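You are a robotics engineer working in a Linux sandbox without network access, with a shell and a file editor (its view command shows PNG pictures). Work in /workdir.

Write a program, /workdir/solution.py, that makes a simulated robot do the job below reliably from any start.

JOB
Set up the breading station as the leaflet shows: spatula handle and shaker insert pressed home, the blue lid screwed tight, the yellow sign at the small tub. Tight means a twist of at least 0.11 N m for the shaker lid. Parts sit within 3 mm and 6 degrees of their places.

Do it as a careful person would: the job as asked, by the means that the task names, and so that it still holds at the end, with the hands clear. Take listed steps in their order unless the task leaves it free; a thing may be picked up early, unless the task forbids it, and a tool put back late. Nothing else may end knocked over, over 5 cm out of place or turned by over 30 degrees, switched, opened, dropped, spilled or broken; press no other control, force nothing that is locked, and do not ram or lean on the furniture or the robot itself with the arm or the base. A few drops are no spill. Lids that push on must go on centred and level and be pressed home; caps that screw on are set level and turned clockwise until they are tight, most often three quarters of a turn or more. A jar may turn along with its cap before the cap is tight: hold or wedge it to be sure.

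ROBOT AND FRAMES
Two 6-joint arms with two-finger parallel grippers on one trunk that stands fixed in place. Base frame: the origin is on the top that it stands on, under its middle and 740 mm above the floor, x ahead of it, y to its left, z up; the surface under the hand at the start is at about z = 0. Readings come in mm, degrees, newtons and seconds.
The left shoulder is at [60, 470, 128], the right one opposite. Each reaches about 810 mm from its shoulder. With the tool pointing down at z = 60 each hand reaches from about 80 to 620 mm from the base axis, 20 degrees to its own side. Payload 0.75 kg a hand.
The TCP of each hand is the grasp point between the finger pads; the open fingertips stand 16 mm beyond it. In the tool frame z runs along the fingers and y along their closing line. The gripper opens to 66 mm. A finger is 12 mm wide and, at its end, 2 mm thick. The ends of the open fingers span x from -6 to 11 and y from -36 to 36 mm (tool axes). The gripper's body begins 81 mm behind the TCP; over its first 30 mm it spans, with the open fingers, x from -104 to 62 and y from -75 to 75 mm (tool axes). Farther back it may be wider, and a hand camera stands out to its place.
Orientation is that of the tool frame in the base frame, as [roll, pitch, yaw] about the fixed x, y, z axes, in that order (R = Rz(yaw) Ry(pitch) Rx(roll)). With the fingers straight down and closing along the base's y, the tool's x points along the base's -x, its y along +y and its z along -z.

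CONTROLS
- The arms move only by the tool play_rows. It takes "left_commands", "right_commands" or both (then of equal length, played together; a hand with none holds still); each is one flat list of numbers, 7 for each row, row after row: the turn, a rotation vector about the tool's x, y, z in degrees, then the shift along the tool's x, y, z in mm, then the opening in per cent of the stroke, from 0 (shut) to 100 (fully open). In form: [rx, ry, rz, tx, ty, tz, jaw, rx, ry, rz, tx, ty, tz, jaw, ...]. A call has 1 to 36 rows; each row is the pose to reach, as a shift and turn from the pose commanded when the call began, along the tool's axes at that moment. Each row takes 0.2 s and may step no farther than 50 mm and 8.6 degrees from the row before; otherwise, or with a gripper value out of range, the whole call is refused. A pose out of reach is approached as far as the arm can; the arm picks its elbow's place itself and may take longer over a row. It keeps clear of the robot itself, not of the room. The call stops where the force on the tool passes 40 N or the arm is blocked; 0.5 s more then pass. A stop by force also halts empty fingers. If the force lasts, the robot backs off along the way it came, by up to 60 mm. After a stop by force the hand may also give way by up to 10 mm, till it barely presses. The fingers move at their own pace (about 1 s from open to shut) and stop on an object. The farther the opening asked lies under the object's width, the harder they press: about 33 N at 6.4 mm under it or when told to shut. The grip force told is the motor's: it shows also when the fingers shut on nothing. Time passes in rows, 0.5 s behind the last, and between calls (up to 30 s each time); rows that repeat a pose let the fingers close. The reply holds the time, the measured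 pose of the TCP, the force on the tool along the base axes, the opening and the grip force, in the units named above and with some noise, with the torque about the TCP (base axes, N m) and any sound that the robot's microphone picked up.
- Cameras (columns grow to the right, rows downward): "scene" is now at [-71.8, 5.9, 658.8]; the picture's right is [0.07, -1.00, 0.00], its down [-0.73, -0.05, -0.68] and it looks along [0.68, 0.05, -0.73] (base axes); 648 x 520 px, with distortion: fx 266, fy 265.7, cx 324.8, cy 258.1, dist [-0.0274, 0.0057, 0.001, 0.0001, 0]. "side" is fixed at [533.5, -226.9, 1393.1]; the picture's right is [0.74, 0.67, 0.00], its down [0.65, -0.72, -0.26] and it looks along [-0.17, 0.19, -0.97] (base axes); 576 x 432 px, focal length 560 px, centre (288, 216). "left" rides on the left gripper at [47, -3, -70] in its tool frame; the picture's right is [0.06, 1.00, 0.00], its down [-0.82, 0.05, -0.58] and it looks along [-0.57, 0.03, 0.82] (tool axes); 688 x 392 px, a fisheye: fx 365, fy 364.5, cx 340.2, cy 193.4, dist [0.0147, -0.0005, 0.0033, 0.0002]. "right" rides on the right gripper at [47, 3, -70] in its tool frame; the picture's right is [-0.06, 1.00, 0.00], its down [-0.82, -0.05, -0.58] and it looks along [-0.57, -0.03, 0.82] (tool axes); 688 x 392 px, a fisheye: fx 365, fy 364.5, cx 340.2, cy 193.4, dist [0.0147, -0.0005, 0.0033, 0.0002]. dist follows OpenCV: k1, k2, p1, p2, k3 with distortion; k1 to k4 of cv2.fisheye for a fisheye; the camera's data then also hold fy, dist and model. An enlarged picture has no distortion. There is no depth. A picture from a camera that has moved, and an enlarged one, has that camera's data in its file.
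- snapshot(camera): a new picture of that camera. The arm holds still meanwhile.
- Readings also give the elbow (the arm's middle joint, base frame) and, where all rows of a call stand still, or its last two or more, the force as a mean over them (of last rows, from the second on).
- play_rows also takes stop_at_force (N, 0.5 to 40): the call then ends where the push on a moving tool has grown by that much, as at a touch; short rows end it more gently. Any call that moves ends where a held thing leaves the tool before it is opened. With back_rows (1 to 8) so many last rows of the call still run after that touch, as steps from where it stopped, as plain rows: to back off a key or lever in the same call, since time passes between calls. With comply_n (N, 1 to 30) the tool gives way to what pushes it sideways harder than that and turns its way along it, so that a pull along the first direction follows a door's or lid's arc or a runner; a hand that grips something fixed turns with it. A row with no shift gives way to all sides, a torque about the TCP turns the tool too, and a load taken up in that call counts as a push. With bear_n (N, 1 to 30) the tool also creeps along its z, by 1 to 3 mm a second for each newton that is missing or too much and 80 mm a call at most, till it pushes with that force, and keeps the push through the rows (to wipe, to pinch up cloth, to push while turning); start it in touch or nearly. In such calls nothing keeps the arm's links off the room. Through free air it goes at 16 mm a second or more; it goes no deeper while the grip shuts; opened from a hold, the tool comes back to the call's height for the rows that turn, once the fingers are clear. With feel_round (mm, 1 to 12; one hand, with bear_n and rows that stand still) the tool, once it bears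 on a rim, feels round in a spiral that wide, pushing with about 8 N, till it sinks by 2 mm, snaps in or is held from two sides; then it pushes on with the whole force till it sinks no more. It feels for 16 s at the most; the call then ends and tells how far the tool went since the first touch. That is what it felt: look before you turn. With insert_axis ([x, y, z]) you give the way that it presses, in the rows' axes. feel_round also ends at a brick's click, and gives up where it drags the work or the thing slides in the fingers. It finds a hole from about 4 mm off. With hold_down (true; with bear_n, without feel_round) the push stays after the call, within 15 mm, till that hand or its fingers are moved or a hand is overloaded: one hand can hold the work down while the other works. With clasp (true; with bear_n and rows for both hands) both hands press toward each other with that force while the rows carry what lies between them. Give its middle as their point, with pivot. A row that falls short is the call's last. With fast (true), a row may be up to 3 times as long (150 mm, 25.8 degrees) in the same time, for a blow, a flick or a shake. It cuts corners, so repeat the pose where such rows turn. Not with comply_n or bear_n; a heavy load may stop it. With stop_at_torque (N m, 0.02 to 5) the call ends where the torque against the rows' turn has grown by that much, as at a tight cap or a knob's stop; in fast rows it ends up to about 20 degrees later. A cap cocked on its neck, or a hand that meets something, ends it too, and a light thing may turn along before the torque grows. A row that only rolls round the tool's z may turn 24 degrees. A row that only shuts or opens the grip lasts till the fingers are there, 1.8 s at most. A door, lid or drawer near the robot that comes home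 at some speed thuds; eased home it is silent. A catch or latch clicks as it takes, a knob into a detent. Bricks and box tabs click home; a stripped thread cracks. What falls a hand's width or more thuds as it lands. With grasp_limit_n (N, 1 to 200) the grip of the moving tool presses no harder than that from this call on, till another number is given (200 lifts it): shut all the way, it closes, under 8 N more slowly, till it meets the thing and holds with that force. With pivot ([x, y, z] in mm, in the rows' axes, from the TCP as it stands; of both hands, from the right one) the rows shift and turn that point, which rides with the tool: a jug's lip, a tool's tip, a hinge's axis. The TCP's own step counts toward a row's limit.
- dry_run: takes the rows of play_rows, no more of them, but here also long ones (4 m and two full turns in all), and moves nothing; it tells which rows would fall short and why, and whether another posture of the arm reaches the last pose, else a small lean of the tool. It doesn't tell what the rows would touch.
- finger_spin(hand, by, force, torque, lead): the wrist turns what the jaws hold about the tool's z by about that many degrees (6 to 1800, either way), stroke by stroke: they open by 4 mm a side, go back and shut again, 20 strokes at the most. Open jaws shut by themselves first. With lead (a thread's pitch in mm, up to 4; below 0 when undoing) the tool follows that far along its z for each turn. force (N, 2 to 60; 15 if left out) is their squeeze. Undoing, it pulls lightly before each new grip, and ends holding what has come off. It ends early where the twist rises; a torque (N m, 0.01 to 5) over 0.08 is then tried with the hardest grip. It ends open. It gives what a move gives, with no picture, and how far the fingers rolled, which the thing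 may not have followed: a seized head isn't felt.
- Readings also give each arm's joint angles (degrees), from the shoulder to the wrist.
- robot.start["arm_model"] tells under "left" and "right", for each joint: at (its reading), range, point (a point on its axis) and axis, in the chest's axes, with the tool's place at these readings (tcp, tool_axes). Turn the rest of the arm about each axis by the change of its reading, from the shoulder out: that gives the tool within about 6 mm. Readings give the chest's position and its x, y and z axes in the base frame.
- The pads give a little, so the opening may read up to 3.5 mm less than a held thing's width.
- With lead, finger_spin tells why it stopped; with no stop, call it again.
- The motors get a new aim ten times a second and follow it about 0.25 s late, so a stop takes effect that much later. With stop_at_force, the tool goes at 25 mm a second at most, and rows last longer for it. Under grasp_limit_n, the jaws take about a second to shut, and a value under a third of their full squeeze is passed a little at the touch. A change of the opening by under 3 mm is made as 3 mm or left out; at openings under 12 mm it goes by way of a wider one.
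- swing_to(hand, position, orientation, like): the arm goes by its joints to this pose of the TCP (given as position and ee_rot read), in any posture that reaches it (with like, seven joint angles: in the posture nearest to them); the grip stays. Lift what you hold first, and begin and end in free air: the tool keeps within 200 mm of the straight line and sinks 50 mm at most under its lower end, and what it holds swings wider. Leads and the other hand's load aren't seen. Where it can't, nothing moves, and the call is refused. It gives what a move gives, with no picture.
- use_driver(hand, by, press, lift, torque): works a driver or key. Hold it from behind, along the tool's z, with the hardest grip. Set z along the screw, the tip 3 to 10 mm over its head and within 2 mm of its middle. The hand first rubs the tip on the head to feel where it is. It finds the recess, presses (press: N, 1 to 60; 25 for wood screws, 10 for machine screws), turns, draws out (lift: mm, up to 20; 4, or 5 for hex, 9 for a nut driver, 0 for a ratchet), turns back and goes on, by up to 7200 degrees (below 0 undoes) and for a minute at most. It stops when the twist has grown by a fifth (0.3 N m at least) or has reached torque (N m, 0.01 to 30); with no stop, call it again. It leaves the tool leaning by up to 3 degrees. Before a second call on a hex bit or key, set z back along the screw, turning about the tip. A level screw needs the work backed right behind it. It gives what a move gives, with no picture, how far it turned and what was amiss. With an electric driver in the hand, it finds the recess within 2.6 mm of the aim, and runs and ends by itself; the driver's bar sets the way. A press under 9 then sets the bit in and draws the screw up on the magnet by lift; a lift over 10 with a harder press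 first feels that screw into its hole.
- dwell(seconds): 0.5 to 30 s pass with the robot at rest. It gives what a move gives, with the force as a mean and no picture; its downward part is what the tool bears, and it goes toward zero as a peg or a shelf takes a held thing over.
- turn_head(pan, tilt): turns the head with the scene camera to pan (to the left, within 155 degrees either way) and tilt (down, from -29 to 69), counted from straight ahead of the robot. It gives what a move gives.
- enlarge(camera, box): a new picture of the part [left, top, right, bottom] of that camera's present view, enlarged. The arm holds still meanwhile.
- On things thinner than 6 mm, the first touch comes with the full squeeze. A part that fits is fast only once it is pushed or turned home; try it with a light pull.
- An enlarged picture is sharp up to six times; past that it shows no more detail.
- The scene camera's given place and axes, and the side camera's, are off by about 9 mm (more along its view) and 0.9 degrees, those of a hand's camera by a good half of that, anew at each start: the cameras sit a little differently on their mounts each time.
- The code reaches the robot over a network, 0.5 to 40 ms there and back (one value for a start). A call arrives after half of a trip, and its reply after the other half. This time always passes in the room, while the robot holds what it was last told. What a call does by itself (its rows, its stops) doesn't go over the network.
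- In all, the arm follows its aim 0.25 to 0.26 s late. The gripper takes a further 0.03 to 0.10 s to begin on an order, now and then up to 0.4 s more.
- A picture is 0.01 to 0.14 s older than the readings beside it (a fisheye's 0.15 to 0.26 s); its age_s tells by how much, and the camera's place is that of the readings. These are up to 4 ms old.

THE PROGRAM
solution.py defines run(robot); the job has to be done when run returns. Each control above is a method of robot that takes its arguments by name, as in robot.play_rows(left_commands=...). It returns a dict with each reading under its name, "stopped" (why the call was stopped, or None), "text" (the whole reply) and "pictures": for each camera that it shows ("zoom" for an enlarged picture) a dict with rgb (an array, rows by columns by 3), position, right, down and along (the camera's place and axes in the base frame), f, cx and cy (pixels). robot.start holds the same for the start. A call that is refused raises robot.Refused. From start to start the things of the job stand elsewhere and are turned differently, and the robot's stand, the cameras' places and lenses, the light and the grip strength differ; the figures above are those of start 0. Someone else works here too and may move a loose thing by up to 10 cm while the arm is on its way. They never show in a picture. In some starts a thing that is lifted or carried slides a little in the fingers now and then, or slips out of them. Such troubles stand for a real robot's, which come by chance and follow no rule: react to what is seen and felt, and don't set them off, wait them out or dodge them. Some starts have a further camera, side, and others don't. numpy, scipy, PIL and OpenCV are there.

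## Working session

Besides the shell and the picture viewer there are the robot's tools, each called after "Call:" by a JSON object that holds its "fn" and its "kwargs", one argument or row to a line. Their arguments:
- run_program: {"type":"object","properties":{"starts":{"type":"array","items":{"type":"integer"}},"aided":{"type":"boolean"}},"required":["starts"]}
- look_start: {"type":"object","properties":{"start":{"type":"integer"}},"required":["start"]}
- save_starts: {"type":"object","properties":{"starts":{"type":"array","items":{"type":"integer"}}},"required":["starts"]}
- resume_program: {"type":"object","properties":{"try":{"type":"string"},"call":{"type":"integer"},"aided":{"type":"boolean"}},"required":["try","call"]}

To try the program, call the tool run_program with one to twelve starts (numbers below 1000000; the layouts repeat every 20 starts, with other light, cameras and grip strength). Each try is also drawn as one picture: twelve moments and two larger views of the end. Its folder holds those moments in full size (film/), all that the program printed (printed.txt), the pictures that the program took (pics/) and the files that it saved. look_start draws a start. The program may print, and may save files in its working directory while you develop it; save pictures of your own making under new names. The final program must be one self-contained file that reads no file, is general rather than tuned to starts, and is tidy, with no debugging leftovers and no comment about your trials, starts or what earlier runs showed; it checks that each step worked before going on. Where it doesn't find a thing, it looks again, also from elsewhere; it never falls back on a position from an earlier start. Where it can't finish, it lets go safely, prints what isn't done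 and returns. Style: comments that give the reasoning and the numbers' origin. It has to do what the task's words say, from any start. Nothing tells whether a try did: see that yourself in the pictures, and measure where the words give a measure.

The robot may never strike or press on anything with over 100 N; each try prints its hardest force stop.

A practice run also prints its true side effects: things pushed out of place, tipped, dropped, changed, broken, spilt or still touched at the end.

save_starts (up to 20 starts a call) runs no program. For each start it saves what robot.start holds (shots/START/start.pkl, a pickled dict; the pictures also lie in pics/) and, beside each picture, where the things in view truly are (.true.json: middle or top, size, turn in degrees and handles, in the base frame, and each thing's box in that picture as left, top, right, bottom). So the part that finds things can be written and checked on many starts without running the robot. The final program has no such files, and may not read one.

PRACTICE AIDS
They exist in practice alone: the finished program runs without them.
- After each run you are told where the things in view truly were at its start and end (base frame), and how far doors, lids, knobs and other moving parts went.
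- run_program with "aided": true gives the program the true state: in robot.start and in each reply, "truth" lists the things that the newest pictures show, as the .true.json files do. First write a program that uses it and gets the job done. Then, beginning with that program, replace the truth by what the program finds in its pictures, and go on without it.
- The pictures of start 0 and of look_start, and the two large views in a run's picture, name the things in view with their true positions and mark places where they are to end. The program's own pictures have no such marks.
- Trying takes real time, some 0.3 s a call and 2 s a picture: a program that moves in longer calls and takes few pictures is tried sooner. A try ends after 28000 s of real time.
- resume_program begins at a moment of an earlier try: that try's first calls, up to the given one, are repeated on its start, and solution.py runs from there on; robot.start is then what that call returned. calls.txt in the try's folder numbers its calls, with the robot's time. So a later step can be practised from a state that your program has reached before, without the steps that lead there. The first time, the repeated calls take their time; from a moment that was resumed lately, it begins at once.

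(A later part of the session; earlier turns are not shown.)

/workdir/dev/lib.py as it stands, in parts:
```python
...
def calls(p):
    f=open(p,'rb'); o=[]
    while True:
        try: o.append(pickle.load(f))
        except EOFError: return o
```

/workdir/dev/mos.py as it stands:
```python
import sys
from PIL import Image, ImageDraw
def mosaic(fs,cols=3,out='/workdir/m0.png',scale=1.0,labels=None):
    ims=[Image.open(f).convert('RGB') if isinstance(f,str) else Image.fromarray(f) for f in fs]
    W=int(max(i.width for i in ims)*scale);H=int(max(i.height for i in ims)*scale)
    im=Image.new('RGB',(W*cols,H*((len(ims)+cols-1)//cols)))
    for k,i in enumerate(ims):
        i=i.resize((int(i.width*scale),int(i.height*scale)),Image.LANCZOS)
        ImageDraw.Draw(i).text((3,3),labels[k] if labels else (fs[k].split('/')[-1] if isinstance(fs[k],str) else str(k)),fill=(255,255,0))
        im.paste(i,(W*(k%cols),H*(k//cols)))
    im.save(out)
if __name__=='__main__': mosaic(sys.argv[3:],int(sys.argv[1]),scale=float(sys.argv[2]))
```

```bash
cd /workdir && cat > dev/lg.sh <<'E'
#!/bin/bash
# lg.sh run [from-regex] [to-regex] : compact log
f=/workdir/runs/$1/log.txt
awk -v a="${2:-.}" -v b="${3:-NEVERMATCH}" '$0~a{p=1} p{print} p&&$0~b&&n++>=0{exit}' $f | sed -E 's/^ *([0-9]+)\.[0-9] +[0-9.]+ +/\1 /; s/  +/ /g; s/\[ /[/g; s/ \]/]/g; s/ \| stopped in row.*//; s/stopped in row [0-9]+ \((left|right) hand\)//; s/; the commanded pose is now the measured one//; s/the (left|right) tool went since the first touch/went/; s/.insert_axis.: \[[^]]*\],? ?//; s/play_rows //' | cut -c1-${W:-230}
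E
chmod +x dev/lg.sh; dev/lg.sh 012_start17 'before spatula handle' | grep -v 'picture\|settle' | head -60; echo; dev/lg.sh 012_start12 'before spatula handle' | grep -v 'settle' | tail -22;  echo; dev/lg.sh 012_start9 'before shaker' | tail -22
```

```text
137 === CHECKPOINT before spatula handle call 86
137 plan spatula handle: 98 picks 73 places, direct 1.1
137 route left via 0; ends 40 40
143 #87 l 20 F[7.2, 2.6, 3.4] T[0.02, -0.17, -0.13] w66.1 
145 #88 l 7 F[3.8, 2.7, 2.8] T[0.02, -0.12, -0.13] w66.1 
145 route right via 2; ends 8 15
151 #89 r 19 F[1.5, 0.8, 3.0] T[-0.09, 0.01, -0.09] w28.0 
152 #90 r 3 F[2.3, -0.2, 4.0] T[-0.12, -0.04, -0.1] w28.0 
153 spatula handle: q 0.83 n 247 sur 1 step [0.2 -0. -0.] [0. -0.2 2.3]
153 right: q 0.63 n 169 sur 6 step [-0.2 -0.3 0.4] [-0.3 -0.3 1.1]
153 spatula handle: q 0.84 n 244 sur 1 step [-1.1 0.8 0.7] [0. 0. 0.2]
153 utensil tray: q 0.64 n 231 sur 4 step [-0. 1.6 -1.8] [0. -0.4 0.1]
153 sifter: q 0.37 n 260 sur 2 step [-1. 0. 0.3] [0.1 0.1 0.2]
153 STATE spatula handle vs right sd [0.8 0.45 0.58 0.51 0.31 0.53]; truth-est [-0.9 -0. -0.2] yaw -8 tilt 2/1 age 0
157 #94 r 5 F[2.2, 0.0, 4.4] T[-0.11, 0.14, 0.05] w28.0 
158 #95 r 2 F[2.5, -1.3, 4.5] T[-0.14, 0.0, -0.01] w4.9 
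158 gripped spatula handle: 4.9 27.0
160 #96 r 6 F[0.3, 0.1, -11.4] T[-0.03, -0.53, -0.18] w5.2 
160 route right via 1; ends 6 22
164 #97 r 18 F[-9.2, -15.5, -5.4] T[-0.44, -0.15, 0.71] w18.9 
166 #98 r 5 F[-1.9, -3.1, -1.3] T[0.14, -0.07, 0.02] w0.0 : the held thing left the tool stopped in row 3 (right hand): the held thing left the tool; the commanded pose is now the measured one
166 TROUBLE the right arm was stopped on its way: : the held thing left the tool

150 spatula handle: q 0.83 n 213 sur 1 step [0.4 -0.3 0.] [0.1 0.3 1.4]
150 right: q 0.50 n 135 sur 1 step [-0.5 -0.6 -0.3] [-0.1 0. -0.]
150 picture 40 right f 365
150 spatula handle: q 0.60 n 250 sur 4 step [-1.4 -0.4 0.1] [0.2 0.2 -0.1]
150 utensil tray: q 0.72 n 209 sur 13 step [-0.4 1.6 -4.3] [0.3 -0.3 0.1]
150 sifter: q 0.59 n 260 sur 4 step [-0.9 0.6 0.4] [-0.2 -0. 0.1]
150 STATE spatula handle vs right sd [0.77 0.52 0.4 0.25 0.27 0.62]; truth-est [1.2 -0. -0.6] yaw -8 tilt 2/2 age 0
153 #93 r 5 F[2.3, 1.0, 3.2] T[-0.12, 0.07, -0.07] w27.5 
155 #94 r 4 F[12.7, 5.1, -0.1] T[0.09, -0.02, 0.01] w27.5 
156 #95 r 4 F[-13.6, -4.5, -1.5] T[0.06, -0.05, 0.11] w27.5 
157 #96 r 3 F[11.0, 3.9, -0.1] T[0.05, -0.1, -0.01] w27.5 
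158 #97 r 2 F[11.5, 5.1, -0.7] T[0.07, 0.07, -0.08] w4.8 
158 gripped spatula handle: 4.8 33.5
160 #98 r 6 F[0.2, 0.4, -6.2] T[0.07, -0.13, 0.07] w4.8 
160 route right via 1; ends 14 40
163 #99 r 12 F[1.9, 1.9, 3.8] T[-0.07, 0.1, 0.08] w4.8 
164 picture 41 scene f 1697
164 spatula handle: q 0.59 n 66 sur 2 step [2.8 -0.2 0.9] [-1.2 -0.9 -0.6]
164 right: not in view
164 picture 42 right f 365
164 spatula handle: q 0.77 n 242 sur 3 step [-0.2 1.3 0.] [-0.1 0.8 -0.2]
164 TROUBLE no free way for the left hand

234 === CHECKPOINT before shaker call 163
234 plan shaker: 48 picks 34 places, direct 0.1
234 route left via 0; ends 40 40
241 #164 l 18 F[6.1, 2.6, 3.9] T[-0.04, -0.13, -0.08] w65.9 
242 #165 l 7 F[3.1, 2.0, 4.1] T[0.09, -0.16, -0.16] w65.9 
242 route right via 1; ends -13 14
248 #166 r 15 F[9.6, 6.5, -2.8] T[-0.02, -0.05, -0.15] w65.9 
251 #167 r 15 F[6.9, 5.5, -0.4] T[0.1, 0.0, -0.16] w65.9 
255 #168 r 16 F[-0.7, 1.9, 25.6] T[0.81, 0.07, 0.25] w65.5 
256 picture 71 scene f 1879
256 shaker: q 0.37 n 260 sur 15 step [4.1 4.2 -0.] [-0.2 0.1 0.3]
256 right: q 0.53 n 51 sur 3 step [-1.1 -0.3 -1.] [-0.6 0.3 0.3]
256 picture 72 right f 365
256 shaker: q 0.37 n 260 sur 14 step [3.3 5. -0.2] [-0.1 0.1 -0.6]
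256 utensil tray: q 0.76 n 260 sur 8 step [3.9 0. -0.5] [0. 0.1 0.5]
256 sifter: not in view
256 STATE shaker vs right sd [1.61 1.62 0.8 0.44 0.38 1.6]; truth-est [14.5 18.2 -0.2] yaw 0 tilt 2/1 age 0
256 TROUBLE the shaker is not where it was
```

View /workdir/runs/012_start17/film.png

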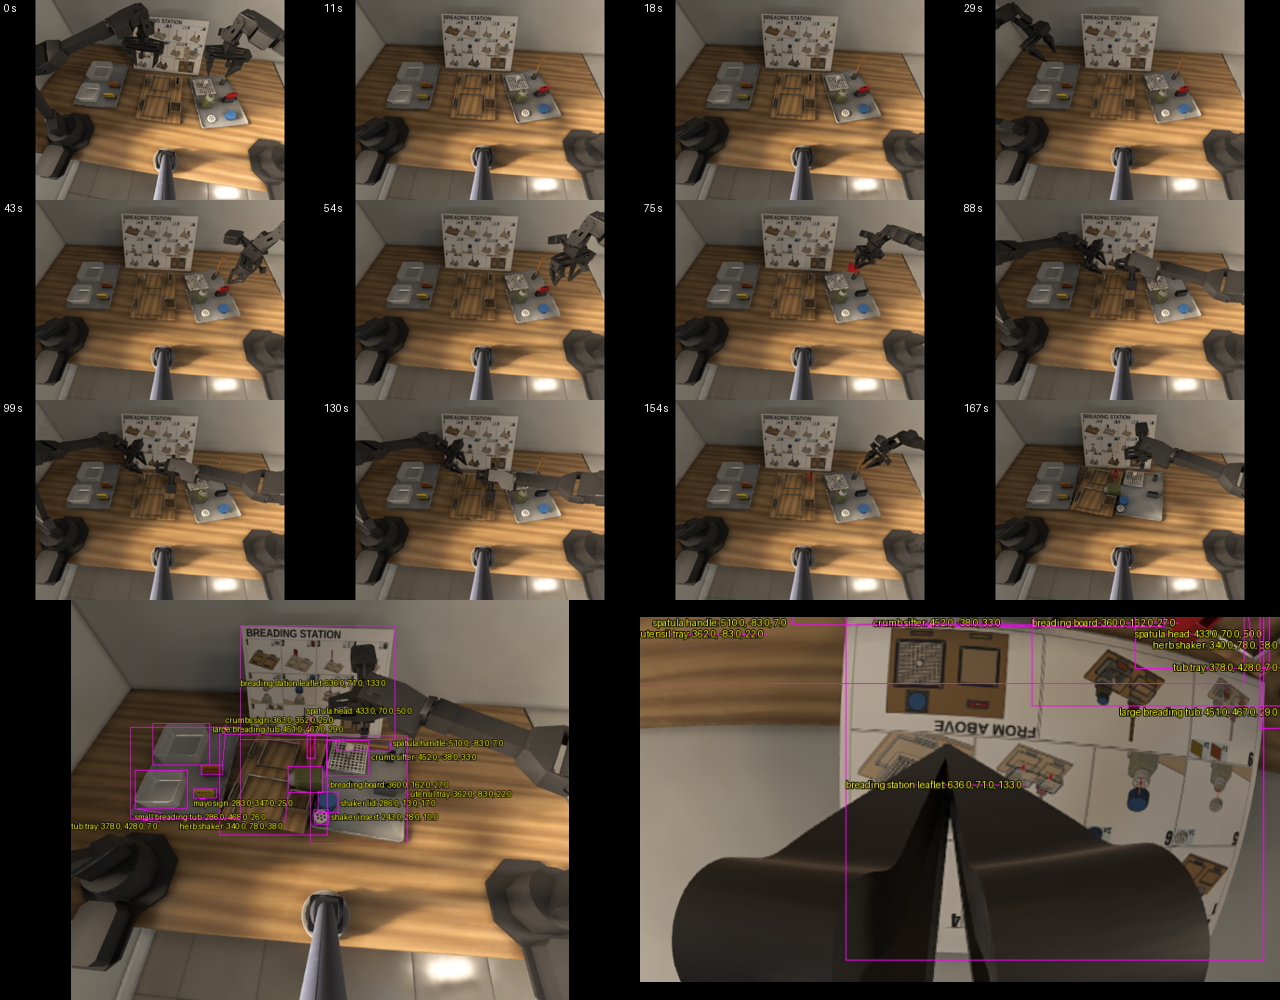

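```bash
cd /workdir && W=190 dev/lg.sh 012_start0 'before spatula head' 'before small tub' | grep -v 'picture\|settle\|route\|: q \|not in view' | grep -v '#[0-9]* [lr] [0-9]* F.*w[0-9.]* *$'
```

```text
59 === CHECKPOINT before spatula head call 39
59 plan spatula head: 85 picks 62 places, direct 4.6
59 plan spatula head: handover 3.7 after 1806
71 STATE spatula head vs right sd [0.6 0.49 0.47 0.3 0.32 0.26]; truth-est [1.4 -1.2 0.9] yaw -0 tilt 0/1 age 0
75 gripped spatula head: 9.6 32.8
89 STATE spatula head vs left sd [0.5 0.48 0.56 0.28 0.22 0.3]; truth-est [-1.6 -0.5 -1.6] yaw -0 tilt 1/5 age 0
96 gripped spatula head: 10.8 33.0
104 STATE spatula head vs board sd [0.28 0.4 0.41 0.23 0.21 0.29]; slid [-2.3 2.3 -0.8 -1.2 -0.7 -1.7]; truth-est [-1.3 -1.4 -0.7] yaw -1 tilt 3/2 age 0
112 STATE spatula head vs board sd [0.3 0.41 0.37 0.27 0.23 0.26]; slid [-2.7 2.3 -1.1 -1.2 -1.1 -1.7]; truth-est [-0.8 -1.7 -0.2] yaw -1 tilt 1/0 age 0
112 lined up spatula head: [0. 0.4 -47.7 -0.1 0.2 -0.]
112 === CHECKPOINT lined up spatula head call 78
129 #79 l 5 {'bear_n': 5, 'feel_round': 3} F[-0.4, -0.5, -1.1] T[0.13, -0.09, 0.12] w10.6 : it sank and bears again, or is held from two sides went: [-3.1, -0.1, -18.6]
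129 felt spatula head: [-3.1 2.8 -21.7 0.7 2.2 -2.5]
130 STATE spatula head vs board sd [0.31 0.32 0.24 0.24 0.2 0.24]; slid [-3.3 2.4 -1. -1.5 -1.5 -1.3]; truth-est [-0.8 0.2 0.4] yaw 0 tilt 3/2 age 0
130 seen spatula head: [0.2 1.1 -21.1 0.3 2.3 -2.7]
134 STATE spatula head vs board sd [0.9 0.58 1.18 0.46 0.87 0.33]; truth-est [-0.4 -1.5 -5.9] yaw -1 tilt 4/3 age 0
134 RESULT spatula head: [0.5 0.4 -6.5 1.8 2.3 -0.9]
134 === CHECKPOINT before spatula handle call 89
134 plan spatula handle: 98 picks 66 places, direct 4.8
134 plan spatula handle: handover 4.3 after 120
146 STATE spatula handle vs right sd [0.77 0.55 0.44 0.2 0.26 0.48]; truth-est [2.1 1.9 1.2] yaw -7 tilt 1/2 age 0
152 gripped spatula handle: 4.8 32.4
166 STATE spatula handle vs left sd [0.68 0.41 0.47 0.34 0.22 0.27]; truth-est [0.3 0.2 -0.9] yaw 3 tilt 0/0 age 0
174 gripped spatula handle: 4.8 33.1
183 STATE spatula handle vs spatula head sd [0.37 0.29 0.39 0.31 0.33 0.38]; slid [0.7 -0.4 0.1 0.3 -0.9 0.8]; truth-est [-0. 1.5 -2.6] yaw 2 tilt 3/3 age 0
192 STATE spatula handle vs spatula head sd [0.27 0.18 0.35 0.26 0.26 0.29]; slid [0.2 -0.3 0.5 0.2 -0.7 0.7]; truth-est [-0. 0.7 -1.5] yaw 1 tilt 2/2 age 0
192 lined up spatula handle: [-1.9 1.1 -26.8 0.5 0. -0.5]
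200 STATE spatula handle vs spatula head sd [0.25 0.16 0.35 0.23 0.23 0.26]; slid [0.2 -0.3 0.5 0.3 -0.8 0.6]; truth-est [-0.9 1.3 -2.] yaw 1 tilt 2/2 age 0
200 lined up spatula handle: [-0.2 0.5 -25.4 0.3 -0.4 -0.5]
208 STATE spatula handle vs spatula head sd [0.24 0.15 0.33 0.21 0.21 0.25]; slid [0.4 -0.3 0.7 0.3 -0.4 0.6]; truth-est [-0. 0.8 -1.3] yaw 1 tilt 2/2 age 0
208 lined up spatula handle: [0.1 0.5 -23.8 0.7 -0.7 -0.5]
215 STATE spatula handle vs spatula head sd [0.23 0.14 0.32 0.2 0.2 0.24]; slid [0.2 -0.3 0.6 0.3 -0.8 0.6]; truth-est [-0.4 0.7 -2.3] yaw 1 tilt 2/2 age 0
215 lined up spatula handle: [0.9 -0.2 -23.8 0.3 -0.9 -0.6]
223 STATE spatula handle vs spatula head sd [0.23 0.14 0.32 0.18 0.19 0.24]; slid [0.6 -0.2 0.6 0.2 -0.7 0.5]; truth-est [-0.4 0.6 -2.3] yaw 1 tilt 2/2 age 0
223 lined up spatula handle: [1. -0.2 -23.9 0.3 -1. -0.6]
223 === CHECKPOINT lined up spatula handle call 162
228 #163 l 5 {'bear_n': 5, 'feel_round': 3} F[-1.2, 0.3, 1.6] T[0.23, -0.04, 0.12] w4.8 : it sank and bears again, or is held from two sides went: [0.5, 0.9, -14.5]
228 felt spatula handle: [0. -0.2 -3.8 1.2 -1. -0.4]
229 STATE spatula handle vs spatula head sd [0.28 0.18 0.47 0.19 0.2 0.28]; slid [0.2 -0.3 0.7 0.3 -0.8 0.6]; truth-est [-0.3 1.1 -1.9] yaw 1 tilt 2/2 age 0
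229 seen spatula handle: [0.1 -0.4 -3.5 1.1 -1. -0.6]
233 #168 l 10 {'bear_n': 15, } F[-0.7, 3.6, 16.7] T[0.02, 0.34, -0.18] w4.8 heard: snap
233 bore 15 spatula handle: [-3.9 5. -1.4 3.3 0.2 -0.6]
234 STATE spatula handle vs spatula head sd [0.28 0.22 0.49 0.19 0.19 0.3]; slid [-1.1 0.7 -4.5 -0.4 -6.3 -0.4]; truth-est [2.1 0.9 -1.8] yaw 1 tilt 2/3 age 0
234 seen spatula handle: [-0.4 -0.5 -2.5 -2.2 -1. -0.9]
238 #173 l 10 {'bear_n': 28, } F[-0.8, 1.1, 19.5] T[-0.2, 0.34, -0.26] w4.8 
238 bore 28 spatula handle: [-1. 3.6 18.8 -1.1 -0.6 -0.5]
239 STATE spatula handle vs spatula head sd [1.43 0.3 1.39 0.24 1.03 0.31]; slid [-2.1 1.3 -7.1 -0.6 -7.5 -0.9]; truth-est [2.2 2.8 19.4] yaw 0 tilt 2/3 age 0
239 seen spatula handle: [-0.1 1.2 18.7 -2.3 -1.1 -0.6]
245 STATE spatula handle vs spatula head sd [0.33 0.54 1.21 0.72 0.29 0.74]; truth-est [-6.4 0.8 9.] yaw -0 tilt 4/2 age 0
245 RESULT spatula handle: [1.9 0.7 8.5 1.3 -3.6 -2.3]
245 === CHECKPOINT before shaker call 183
245 plan shaker: 52 picks 36 places, direct 0.3
259 STATE shaker vs right sd [0.43 0.4 0.37 0.35 0.21 0.41]; truth-est [3. 0.9 0.1] yaw 1 tilt 0/1 age 0
266 gripped shaker: 49.2 32.6
277 STATE shaker vs board sd [0.23 0.26 0.24 0.16 0.16 0.26]; slid [0.7 -0.1 1.9 0.7 0.9 0.1]; truth-est [-0.2 2. -0.7] yaw 0 tilt 1/1 age 0
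285 STATE shaker vs board sd [0.27 0.21 0.21 0.14 0.18 0.24]; slid [1.1 -0.2 2.3 0.7 1.3 0.2]; truth-est [-0.3 1.4 0.] yaw 0 tilt 1/1 age 0
285 lined up shaker: [0.4 -0.9 -27.7 -0.7 -0.2 0.2]
285 === CHECKPOINT lined up shaker call 210
302 #211 r 5 {'bear_n': 5, 'feel_round': 3} F[2.8, 3.5, -3.3] T[-0.06, -0.14, -0.07] w49.2 : it sank and bears again, or is held from two sides went: [-2.4, -6.5, -13.8]
302 felt shaker: [-0.5 -0.5 -10.5 -2.9 0.6 -0.5]
303 STATE shaker vs board sd [0.27 0.27 0.21 0.18 0.15 0.29]; slid [0.8 -0.5 2.3 0.8 1.2 0.3]; truth-est [-1.7 0.1 0.5] yaw -1 tilt 2/3 age 0
303 seen shaker: [-0.2 -0.4 -10.3 -2.7 0.4 -0.7]
308 STATE shaker vs board sd [0.28 0.28 0.22 0.19 0.16 0.32]; truth-est [-1.9 -0.8 0.5] yaw -1 tilt 0/1 age 0
308 RESULT shaker: [-0.4 -0.6 -0.2 -0.6 0.3 -1.]
308 === CHECKPOINT before insert call 221
308 plan insert: 278 picks 96 places, direct 3.7
330 STATE insert vs right sd [0.4 0.4 0.5 1.11 0.43 1.82]; truth-est [-3.1 0.9 0.9] yaw -0 tilt 0/0 age 0
334 gripped insert: 37.8 33.3
351 STATE insert vs shaker sd [0.23 0.24 0.2 0.34 0.3 1.41]; slid [-0.9 0.1 -2. -1.2 0.4 -0.5]; truth-est [-1.8 -0.1 0.1] yaw -0 tilt 1/2 age 0
360 STATE insert vs shaker sd [0.19 0.17 0.18 0.28 0.28 1.27]; slid [-0.9 0. -2.2 -0.9 -1. -0.2]; truth-est [-2.2 0. 0.6] yaw -0 tilt 1/1 age 0
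360 lined up insert: [0.4 -0.5 -11.3 1.1 -0.6 -0.1]
368 STATE insert vs shaker sd [0.19 0.16 0.18 0.24 0.25 1.17]; slid [-0.7 -0.1 -2.3 -0.6 -1.3 0.1]; truth-est [-1.5 -0.1 -0.3] yaw -0 tilt 1/1 age 0
368 lined up insert: [-0.8 -0.5 -13.1 1.3 -0.6 0.1]
376 STATE insert vs shaker sd [0.17 0.14 0.17 0.23 0.24 1.09]; slid [-1.1 -0.1 -2.3 -0.5 -1.3 0.2]; truth-est [-1.9 -0.2 -0.4] yaw 0 tilt 1/1 age 0
376 lined up insert: [-0.2 0.3 -11.2 1.7 -0.9 -0.1]
376 === CHECKPOINT lined up insert call 267
395 #268 r 5 {'bear_n': 5, 'feel_round': 3} F[5.5, 4.5, 10.6] T[0.11, 0.18, 0.22] w37.8 went: [0.2, 0.0, -0.4]
395 felt insert: [-1. -1. -1.1 -0.9 0.2 0.3]
397 STATE insert vs shaker sd [0.18 0.17 0.18 0.26 0.25 1.09]; slid [-1.2 -0.1 -2.8 -0.2 -4.3 0.5]; truth-est [-1.5 -0.2 0.2] yaw -0 tilt 1/2 age 0
397 seen insert: [-0.8 -0.5 -1.6 2.1 -0. 0.6]
400 #273 r 10 {'bear_n': 15, } F[2.2, 2.1, 18.1] T[-0.14, 0.29, 0.01] w37.8 
400 bore 15 insert: [-1.4 -1.1 -1.2 1.3 0.6 0.7]
402 STATE insert vs shaker sd [0.18 0.17 0.18 0.26 0.25 1.1]; slid [-1. -0. -2.9 -0. -4.4 0.5]; truth-est [-0.5 0.6 -0.7] yaw -0 tilt 1/1 age 0
402 seen insert: [-0.8 -0.8 -1.4 1.4 0.5 0.7]
406 #278 r 10 {'bear_n': 28, } F[0.7, -2.2, 31.2] T[-0.23, 0.63, 0.25] w37.8 heard: snap
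406 bore 28 insert: [-0.9 -1.9 -0.1 -0.3 1.1 0.7]
407 STATE insert vs shaker sd [0.18 0.17 0.18 0.27 0.25 1.11]; slid [-1. -0.1 -3.5 0.5 -6.6 1.]; truth-est [-0.2 1.5 -0.1] yaw -0 tilt 1/2 age 0
407 seen insert: [-0.5 -0.7 -0.8 1.9 0.4 1.1]
412 STATE insert vs shaker sd [0.89 0.55 0.6 0.46 0.34 1.79]; truth-est [-1.2 -5.7 3.4] yaw 0 tilt 4/2 age 0
412 RESULT insert: [-0.7 -0.6 1.7 -1.2 -0.7 1.]
412 === CHECKPOINT before lid call 288
412 plan lid: 262 picks 92 places, direct 1.8
431 STATE lid vs right sd [0.32 0.35 0.37 0.81 0.36 1.18]; truth-est [3.1 14.4 1.5] yaw 0 tilt 0/0 age 0
435 gripped lid: 47.2 32.6
451 STATE lid vs shaker sd [0.53 0.52 0.46 0.26 0.22 1.15]; slid [-0.3 -0.4 -1.5 0.2 -0.6 0.3]; truth-est [0.2 14.7 0.8] yaw -0 tilt 1/0 age 0
459 STATE lid vs shaker sd [0.51 0.48 0.43 0.22 0.21 0.97]; slid [-0.4 -0.4 -1.8 0.2 -0.8 0.2]; truth-est [0.4 14.6 0.4] yaw 0 tilt 1/0 age 0
459 lined up lid: [0.9 -0.1 -24.2 0.2 -0.1 -0.3]
465 STATE lid vs shaker sd [0.51 0.46 0.41 0.21 0.21 0.86]; slid [-0.4 -0.4 -1.9 0.3 -0.9 0.1]; truth-est [0.3 14.7 0.7] yaw 0 tilt 1/0 age 0
465 lined up lid: [-0.2 -0. -24.8 0.2 0.1 -0.3]
465 === CHECKPOINT lined up lid call 322
484 #323 r 5 {'bear_n': 5, 'feel_round': 3} F[4.5, 5.8, 11.9] T[-0.17, 0.33, 0.16] w47.2 went: [0.8, 1.8, -1.1]
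484 felt lid: [-4.5 -5.6 -20.9 -1.9 1.2 0.4]
485 STATE lid vs shaker sd [0.66 0.5 0.41 0.25 0.22 0.85]; slid [-1.1 -0.3 -2.7 0. -7.3 0.2]; truth-est [-0.4 14.1 0.3] yaw 0 tilt 4/4 age 0
485 seen lid: [-4.9 -4.8 -21.3 4.3 -0.3 0.4]
491 STATE lid vs shaker sd [1.18 1.12 3.03 1.52 1.52 1.72]; truth-est [-9.4 45.8 -80.7] yaw -0 tilt 90/4 age 0
491 RESULT lid: [-4.9 -5.1 -21.3 4.3 -0.3 0.5]
491 === CHECKPOINT before small tub call 333
```

```bash
cd /workdir && ls runs/012_start17/over | tail -3; python3 dev/mos.py 3 0.75 runs/012_start9/over/07[12]*.jpg runs/012_start17/over/03[89]*.jpg runs/012_start12/over/04[12]*.jpg;  W=190 dev/lg.sh 012_start9 'CHECKPOINT lined up spatula handle' 'before shaker' | grep -v 'picture\|settle\|route' | tail -22
```

```text
037_left.jpg
038_scene.jpg
039_right.jpg
228 spatula head: q 0.46 n 130 sur 6 step [-1.5 0.1 -0.2] [-0. -0. 0.2]
228 board: q 0.73 n 19 sur 1 step [-0.2 0. -0.] [-0. -0. 0.1]
228 spatula handle: q 0.90 n 116 sur 4 step [-0.2 -0.1 -1.1] [-0. 0.7 -0.2]
228 spatula head: q 0.27 n 208 sur 0 step [0.3 -0.1 -0.] [-0. -0. -0.]
228 board: q 0.69 n 260 sur 3 step [0.9 -0.1 -0.3] [-0. -0. -0.]
228 spatula handle: q 0.78 n 260 sur 1 step [-0.4 -0. 0.1] [0. 0. -0.1]
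228 STATE spatula handle vs spatula head sd [0.38 0.25 0.48 0.16 0.24 0.28]; slid [-3.7 -2.4 -13.7 0.2 -12.4 1.9]; truth-est [-1.7 -0.4 5.] yaw 1 tilt 2/2 age 0
228 seen spatula handle: [-0.8 -4.3 22.2 5.3 1.9 0.4]
231 #158 r 2 F[1.5, 1.3, 10.7] T[0.16, 0.12, 0.11] w14.0 
233 #159 r 4 F[8.4, 14.0, 9.0] T[0.72, -0.19, 0.27] w14.0 
234 spatula handle: q 0.36 n 209 sur 0 step [0.1 -0.9 -0.4] [0.7 -0.3 -0.1]
234 spatula head: q 0.24 n 199 sur 8 step [-3.7 4.1 -0.1] [-0. -0. 1.1]
234 board: q 0.39 n 81 sur 1 step [-1.2 0.5 -0.] [0. 0. -0.2]
234 spatula head: q 0.14 n 157 sur 4 step [3.6 -1.1 0.1] [0. -0. -0.7]
234 board: q 0.40 n 165 sur 2 step [0.4 -0.9 -0.1] [-0.1 0. -0.9]
234 spatula handle: not in view
234 spatula head: q 0.24 n 207 sur 1 step [0.3 -1.4 0.1] [-0. 0. -0.6]
234 board: q 0.38 n 260 sur 8 step [-1.9 -1.8 0.5] [-0.1 0. -1.4]
234 spatula handle: q 0.88 n 260 sur 6 step [0.4 -1.4 -0.1] [1. -0.9 -3.6]
234 STATE spatula handle vs spatula head sd [1.06 0.91 1.11 0.29 1.28 0.77]; truth-est [-3.1 0.9 4.1] yaw 4 tilt 3/3 age 0
234 RESULT spatula handle: [-0.8 -4.1 22.3 4.3 2.7 3.4]
234 === CHECKPOINT before shaker call 163
```

View /workdir/m0.png

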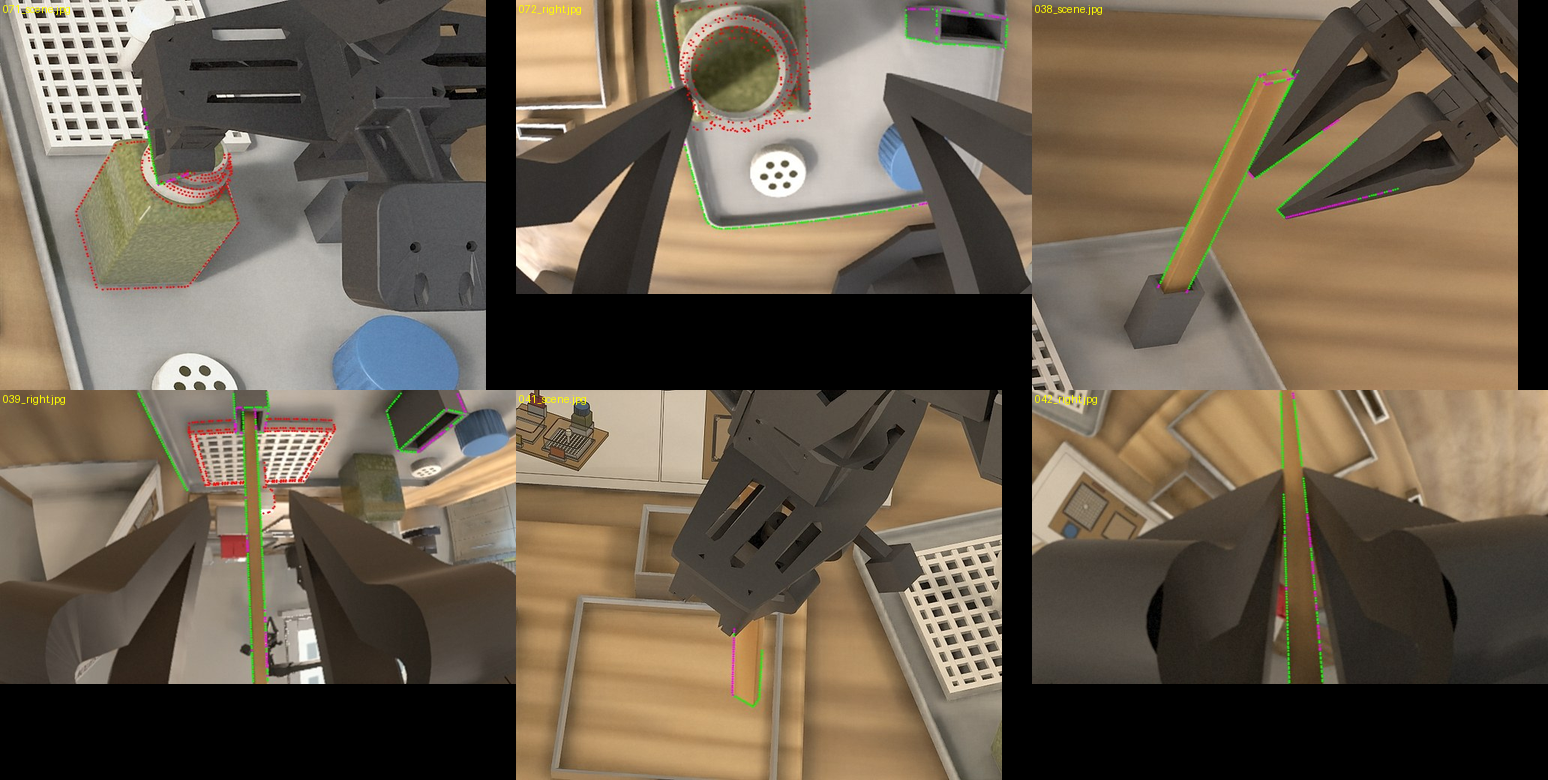

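```bash
cd /workdir && cat > dev/rd.py <<'E'
exec(open('/workdir/dev/lib.py').read())
L=calls(f'/workdir/runs/{sys.argv[1]}/calls.pkl'); h=sys.argv[2]
for i in range(int(sys.argv[3]),int(sys.argv[4])+1):
    n,k,r=L[i]
    if n in('snapshot','enlarge'): continue
    c=k.get(h+'_commands',[])
    print(i,n[:5],{a:b for a,b in k.items() if 'comm' not in a and a!='insert_axis'} if n!='dwell' else '',len(c)//7,r[h+'_position'],r[h+'_ee_rot'],'F',r[h+'_force'],'T',r[h+'_wrist_torque'],r[h+'_grip_width'])
E
python3 dev/rd.py 012_start0 right 263 289; echo; python3 dev/rd.py 012_start0 left 158 182; echo;  python3 dev/rd.py 012_start0 right 206 218
```

```text
263 play_ {} 4 [457.8, -15.5, 124.1] [-178.7, -31.7, 88.5] F [14.1, 13.1, 0.2] T [-0.09, 0.0, 0.11] 37.8
264 dwell  0 [457.8, -15.6, 124.2] [-178.7, -31.7, 88.5] F [14.1, 12.7, 1.0] T [-0.09, -0.08, 0.11] 37.8
268 play_ {'bear_n': 5, 'feel_round': 3} 5 [458.8, -15.4, 113.9] [179.9, -34.3, 88.7] F [5.5, 4.5, 10.6] T [0.11, 0.18, 0.22] 37.8
269 dwell  0 [459.0, -15.4, 113.9] [179.9, -34.3, 88.6] F [4.6, 4.1, 8.6] T [0.1, 0.12, 0.17] 37.8
273 play_ {'bear_n': 15} 10 [459.5, -15.2, 113.5] [179.1, -35.0, 88.9] F [2.2, 2.1, 18.1] T [-0.14, 0.29, 0.01] 37.8
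274 dwell  0 [459.5, -15.2, 113.5] [179.1, -35.0, 88.9] F [2.4, 3.0, 17.0] T [-0.06, 0.25, 0.03] 37.8
278 play_ {'bear_n': 28} 10 [459.7, -14.8, 112.0] [178.4, -36.7, 89.3] F [0.7, -2.2, 31.2] T [-0.23, 0.63, 0.25] 37.8
279 dwell  0 [459.7, -14.7, 112.0] [178.4, -36.7, 89.3] F [0.3, -2.5, 29.8] T [-0.21, 0.62, 0.3] 37.8
283 play_ {} 2 [459.7, -15.9, 89.1] [179.1, -35.3, 89.1] F [2.8, 2.3, 15.3] T [0.07, 0.29, 0.12] 49.4
284 play_ {} 4 [454.4, -33.8, 88.1] [-179.3, -33.1, 88.8] F [10.3, 16.1, 4.3] T [0.27, -0.2, -0.52] 49.6
285 dwell  0 [454.3, -34.0, 88.1] [-179.3, -33.0, 88.8] F [11.7, 15.9, 4.1] T [0.26, -0.16, -0.5] 49.6
289 play_ {} 0 [454.1, -34.9, 88.3] [-179.2, -33.0, 88.8] F [8.2, 12.7, 4.5] T [0.29, -0.18, -0.54] 49.6

158 play_ {} 5 [464.7, 162.0, 157.1] [171.5, -64.6, -78.9] F [2.0, -0.6, 3.7] T [0.1, -0.01, 0.12] 4.8
159 dwell  0 [464.5, 162.0, 156.8] [171.4, -64.6, -78.8] F [0.4, -1.4, 3.1] T [0.1, -0.03, 0.12] 4.8
163 play_ {'bear_n': 5, 'feel_round': 3} 5 [466.5, 163.1, 136.7] [171.3, -65.5, -78.6] F [-1.2, 0.3, 1.6] T [0.23, -0.04, 0.12] 4.8
164 dwell  0 [466.6, 163.2, 136.7] [171.3, -65.5, -78.6] F [-1.7, -0.5, 0.5] T [0.19, -0.05, 0.06] 4.8
168 play_ {'bear_n': 15} 10 [470.2, 160.4, 134.4] [173.6, -67.8, -80.5] F [-0.7, 3.6, 16.7] T [0.02, 0.34, -0.18] 4.8
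169 dwell  0 [470.3, 160.4, 134.4] [173.5, -67.8, -80.4] F [-0.9, 2.9, 15.3] T [0.03, 0.32, -0.19] 4.8
173 play_ {'bear_n': 28} 10 [471.7, 157.6, 113.1] [174.5, -68.9, -81.5] F [-0.8, 1.1, 19.5] T [-0.2, 0.34, -0.26] 4.8
174 dwell  0 [471.8, 157.6, 113.1] [174.4, -68.9, -81.4] F [-1.6, 2.3, 20.1] T [-0.21, 0.33, -0.24] 4.8
178 play_ {} 2 [472.3, 158.3, 105.2] [174.3, -68.3, -81.2] F [2.1, -0.4, 15.2] T [-0.19, 0.23, -0.21] 14.0
179 play_ {} 4 [465.9, 201.6, 98.8] [173.2, -65.2, -80.7] F [9.5, -3.5, -5.2] T [-0.01, -0.09, 0.2] 14.0
180 dwell  0 [465.4, 201.8, 98.7] [173.1, -65.2, -80.6] F [9.8, -3.7, -4.4] T [0.01, -0.08, 0.18] 14.0

206 play_ {} 3 [458.2, -15.4, 94.0] [-179.9, -40.6, 86.8] F [4.3, 3.7, -5.2] T [-0.12, 0.11, 0.07] 49.2
207 dwell  0 [458.2, -15.3, 94.5] [-180.0, -40.7, 86.9] F [4.9, 2.8, -5.2] T [-0.13, 0.08, 0.06] 49.2
211 play_ {'bear_n': 5, 'feel_round': 3} 5 [459.2, -18.4, 76.8] [178.9, -42.8, 88.2] F [2.8, 3.5, -3.3] T [-0.06, -0.14, -0.07] 49.2
212 dwell  0 [459.2, -18.4, 76.9] [178.9, -42.8, 88.2] F [3.6, 3.5, -2.9] T [-0.08, -0.14, -0.1] 49.2
216 play_ {} 2 [459.2, -18.3, 77.4] [178.9, -42.9, 88.2] F [8.9, 7.3, -2.8] T [-0.05, 0.02, 0.18] 57.2
217 play_ {} 4 [457.3, -51.6, 103.8] [180.0, -42.6, 87.0] F [11.4, 8.7, -1.7] T [0.09, 0.0, -0.2] 57.2
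218 dwell  0 [456.9, -51.9, 103.6] [-179.9, -42.6, 86.9] F [10.2, 9.0, -2.8] T [0.09, 0.04, -0.19] 57.2
```

```bash
cd /workdir && grep -h 'heard' runs/012_start*/log.txt | cut -c1-170; ls runs/012_start0/raw | sed -n '52,58p' | tr '\n' ' '; python3 - <<'E'
import cv2,numpy as np,glob
def c(f,x,y,s):
    im=cv2.imread(f)[y:y+s,x:x+s]; return cv2.resize((255*(im/255.)**.7).astype(np.uint8),(400,400),interpolation=cv2.INTER_CUBIC)
a=[c('runs/012_start17/raw/038_scene.jpg',270,70,100),c('runs/012_start17/raw/038_scene.jpg',130,330,120)]
for f in glob.glob('runs/012_start0/raw/05[3-8]_right.jpg')[:2]: a.append(c(f,0,0,688))
cv2.imwrite('m0.png',np.hstack(a))
E
```

```text
 233.4  50.0          #168 play_rows l 10 {'bear_n': 15, 'insert_axis': [-0.91, -0.09, 0.4]} F[-0.7, 3.6, 16.7] T[0.02, 0.34, -0.18] w4.8  heard: snap
 406.1  80.9          #278 play_rows r 10 {'bear_n': 28, 'insert_axis': [-0.61, -0.02, 0.79]} F[0.7, -2.2, 31.2] T[-0.23, 0.63, 0.25] w37.8  heard: snap
052_scene.jpg 053_left.jpg 054_right.jpg 055_scene.jpg 056_left.jpg 057_right.jpg 058_scene.jpg 
```

View /workdir/m0.png

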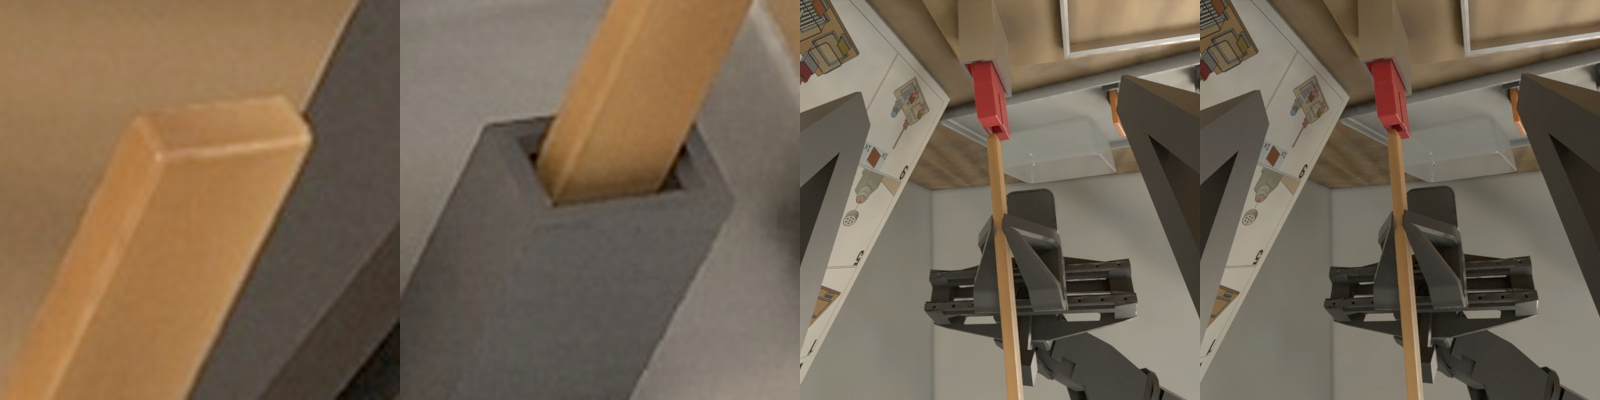

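```bash
cd /workdir && python3 - <<'E'
exec(open('/workdir/dev/lib.py').read())
for s in (0,9):
    for i,(n,k,r) in enumerate(calls(f'runs/012_start{s}/calls.pkl')):
        if 'heard' in r.get('text',''): print(s,i,n,[(a,r[a]) for a in r if 'heard' in a])
        if 'feel_round' in k and i<100: print({a:b for a,b in r.items() if not a.startswith(('left_','right_','chest','text','truth','head'))})
E
W=200 dev/lg.sh 012_start9 'before spatula head' 'before shaker' | grep  'bear\|felt\|bore\|seen\|RESULT\|lined\|plan\|grip'; W=200 dev/lg.sh 012_start0 'before small tub' | grep -v 'picture\|settle\|not in view\|route'|grep -v 'board:\|tray:'| tail -42
```

```text
{'stopped': 'stopped in row 5 (left hand): it sank and bears again, or is held from two sides; the commanded pose is now the measured one', 'time': 129.2, "left joints allow a turn about the tool's z of": [260.0, -80.0], 'the left tool went since the first touch': [-3.1, -0.1, -18.6], 'stopped in row 5 (left hand)': 'it sank and bears again, or is held from two sides; the commanded pose is now the measured one', 'pictures': {}}
0 168 play_rows [('heard', 'snap')]
0 278 play_rows [('heard', 'snap')]
{'stopped': 'stopped in row 5 (right hand): it sank and bears again, or is held from two sides; the commanded pose is now the measured one', 'time': 109.1, "right joints allow a turn about the tool's z of": [260.0, -90.0], 'the right tool went since the first touch': [2.4, -0.8, -20.9], 'stopped in row 5 (right hand)': 'it sank and bears again, or is held from two sides; the commanded pose is now the measured one', 'pictures': {}}
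54 plan spatula head: 85 picks 62 places, direct 0.8
67 gripped spatula head: 10.9 27.4
94 lined up spatula head: [0.4 -1. -46. -0.2 -0.5 0.2]
101 lined up spatula head: [0.8 -0.1 -44.5 -0.2 -0.6 0.1]
101 === CHECKPOINT lined up spatula head call 72
109 #73 r 5 {'bear_n': 5, 'feel_round': 3} F[-3.8, -2.9, -1.0] T[0.23, -0.21, -0.01] w10.9 : it sank and bears again, or is held from two sides went: [2.4, -0.8, -20.9]
109 felt spatula head: [-4.2 -0.2 -18. -1.2 0. 1.]
110 seen spatula head: [-3.6 -0.1 -17.7 -1. -0.4 0.6]
115 RESULT spatula head: [-0. -0.4 -17.4 -4.8 0. -0.]
115 plan spatula handle: 98 picks 71 places, direct 1.5
138 gripped spatula handle: 5.1 27.1
165 lined up spatula handle: [0.6 0.3 -21.5 -0.1 0.2 -0.2]
172 lined up spatula handle: [-0.4 -0.3 -24.8 -0.2 0.6 -0.2]
181 lined up spatula handle: [-0.7 -0.3 -26.4 -0.3 0.3 -0.3]
191 lined up spatula handle: [-0.7 -0.7 -25.6 -0.3 0.3 -0.1]
200 lined up spatula handle: [-0.4 0.4 -22.8 0. 0.1 0.]
200 === CHECKPOINT lined up spatula handle call 142
217 #143 r 5 {'bear_n': 5, 'feel_round': 3} F[-2.8, -2.9, -0.4] T[-0.02, -0.07, -0.11] w5.1 : it sank and bears again, or is held from two sides went: [-6.9, 2.7, -18.5]
217 felt spatula handle: [2.3 -5.4 13.9 -2.1 0.8 0.1]
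218 seen spatula handle: [0.1 -4.6 14.2 -1.9 1.1 0.4]
222 #148 r 10 {'bear_n': 15, } F[3.3, 1.5, 13.8] T[-0.03, 0.17, 0.21] w5.1 
222 bore 15 spatula handle: [-3.8 -12.4 16.3 -4.9 2.4 0.7]
223 seen spatula handle: [-0.7 -5.8 15. 0.6 2.1 -0.1]
227 #153 r 10 {'bear_n': 28, } F[-0.9, -1.8, 25.4] T[0.08, 0.26, 0.19] w5.1 
227 bore 28 spatula handle: [-0.6 -14.6 23.6 -2.1 3.2 -0.2]
228 seen spatula handle: [-0.8 -4.3 22.2 5.3 1.9 0.4]
234 RESULT spatula handle: [-0.8 -4.1 22.3 4.3 2.7 3.4]
517 #344 l 18 F[-8.2, 12.1, -1.6] T[-0.11, -0.08, -0.11] w2.0 
518 small tub: q 0.65 n 260 sur 2 step [0. 0. 2.6] [-0.3 0. 0.1]
518 small tub: q 0.57 n 260 sur 3 step [-0. -0. -2.] [0. 0.2 0.1]
518 STATE small tub vs board sd [0.75 0.65 0.7 0.23 0.23 0.27]; slid [2.7 0. 0.6 0.1 0.7 -0.1]; truth-est [0.4 11.6 -1.1] yaw 0 tilt 0/0 age 0
521 #348 l 3 F[1.9, -2.3, 3.9] T[0.03, 0.05, -0.03] w2.0 
522 #349 l 3 F[-1.9, 1.5, 1.1] T[-0.22, 0.0, -0.05] w2.0 
523 #350 l 6 F[2.4, -1.1, -6.2] T[0.1, -0.01, -0.04] w2.0 
525 small tub: q 0.65 n 260 sur 0 step [0.1 0. 0.2] [0. -0.1 -0.1]
525 small tub: q 0.59 n 260 sur 1 step [-0.3 -0.1 -0.3] [-0. 0.1 0.1]
525 STATE small tub vs board sd [0.73 0.62 0.66 0.23 0.2 0.24]; slid [2.9 -0. 0.7 0.1 0.7 -0.1]; truth-est [0.1 11.8 -1.1] yaw 1 tilt 0/0 age 0
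525 lined up small tub: [-0.7 0.2 -11.1 -0.1 -0. -0.2]
525 === CHECKPOINT lined up small tub call 353
526 #354 l 2 F[3.0, -4.4, 9.8] T[0.32, 0.04, 0.09] w2.0 
526 lowered small tub: [-0.8 1.5 -6.7 0.2 0.2 0.2]
528 #355 l 5 {'bear_n': 2, } F[1.9, -3.5, 4.6] T[0.27, 0.12, 0.05] w2.0 
528 bore small tub: [-0.8 1.5 -6. 0.2 0.2 0.2]
529 small tub: q 0.61 n 260 sur 4 step [-0.2 0.4 2.2] [0.7 -0.4 -0.5]
529 small tub: q 0.52 n 260 sur 1 step [-0.2 0.1 0.6] [-0.1 0. 0.]
529 STATE small tub vs board sd [0.34 0.57 0.61 0.26 0.25 0.25]; slid [3.3 0.6 -1.8 -0.5 0.3 0.3]; truth-est [0.7 4.6 -1.4] yaw 1 tilt 2/1 age 0
529 seen small tub: [-0.3 -6.1 -8.4 -0.5 0.5 0.8]
531 #359 l 2 F[0.1, -0.3, 2.8] T[0.01, 0.13, 0.06] w11.0 
533 #360 l 4 F[0.6, 1.0, -6.2] T[-0.02, -0.13, -0.01] w11.0 
534 small tub: q 0.68 n 260 sur 10 step [-1.9 1.8 -0.9] [4.2 0.3 0.2]
534 small tub: q 0.75 n 260 sur 7 step [0.8 0.6 -2.] [0.1 -0.1 0.1]
534 STATE small tub vs board sd [0.3 0.44 0.43 0.2 0.27 0.21]; truth-est [0.2 4.8 -1.5] yaw 1 tilt 5/5 age 0
534 RESULT small tub: [0.2 -8.7 -5.5 -4.8 0.3 0.5]
534 === CHECKPOINT before large tub call 363
534 plan large tub: 129 picks 167 places, direct 0.0
541 #364 l 18 F[1.6, -0.3, 3.5] T[-0.1, 0.11, 0.13] w25.2 
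542 large tub: q 0.73 n 260 sur 0 step [-0.2 -0.2 0.2] [0.1 -0. 0.1]
542 left: q 0.54 n 108 sur 1 step [0.6 -0.4 0.3] [0.1 -0.1 -0.1]
542 large tub: q 0.81 n 260 sur 3 step [0.2 0.7 -1.1] [0.1 0.1 0.]
542 STATE large tub vs left sd [0.47 0.34 0.36 0.17 0.16 0.21]; truth-est [-2.2 4. -0.3] yaw 0 tilt 0/0 age 0
544 #368 l 5 F[2.4, 1.0, 3.8] T[0.0, 0.15, 0.05] w25.2 
545 #369 l 3 F[7.4, 2.0, -3.2] T[0.09, -0.03, -0.04] w25.2 
546 #370 l 2 F[6.8, 2.0, -3.0] T[0.11, -0.07, -0.01] w25.2 
547 #371 l 2 F[7.8, 3.1, -3.2] T[0.07, -0.09, -0.09] w25.2 
548 #372 l 2 F[7.4, 1.0, -3.2] T[0.12, 0.01, 0.05] w25.2 
550 #373 l 2 F[7.1, 1.6, -0.2] T[0.04, 0.04, -0.02] w2.2 
550 gripped large tub: 2.2 33.1
551 #374 l 2 F[-0.7, 0.7, -7.3] T[0.05, -0.12, 0.0] w2.2 
551 TROUBLE no free way for the left hand
```

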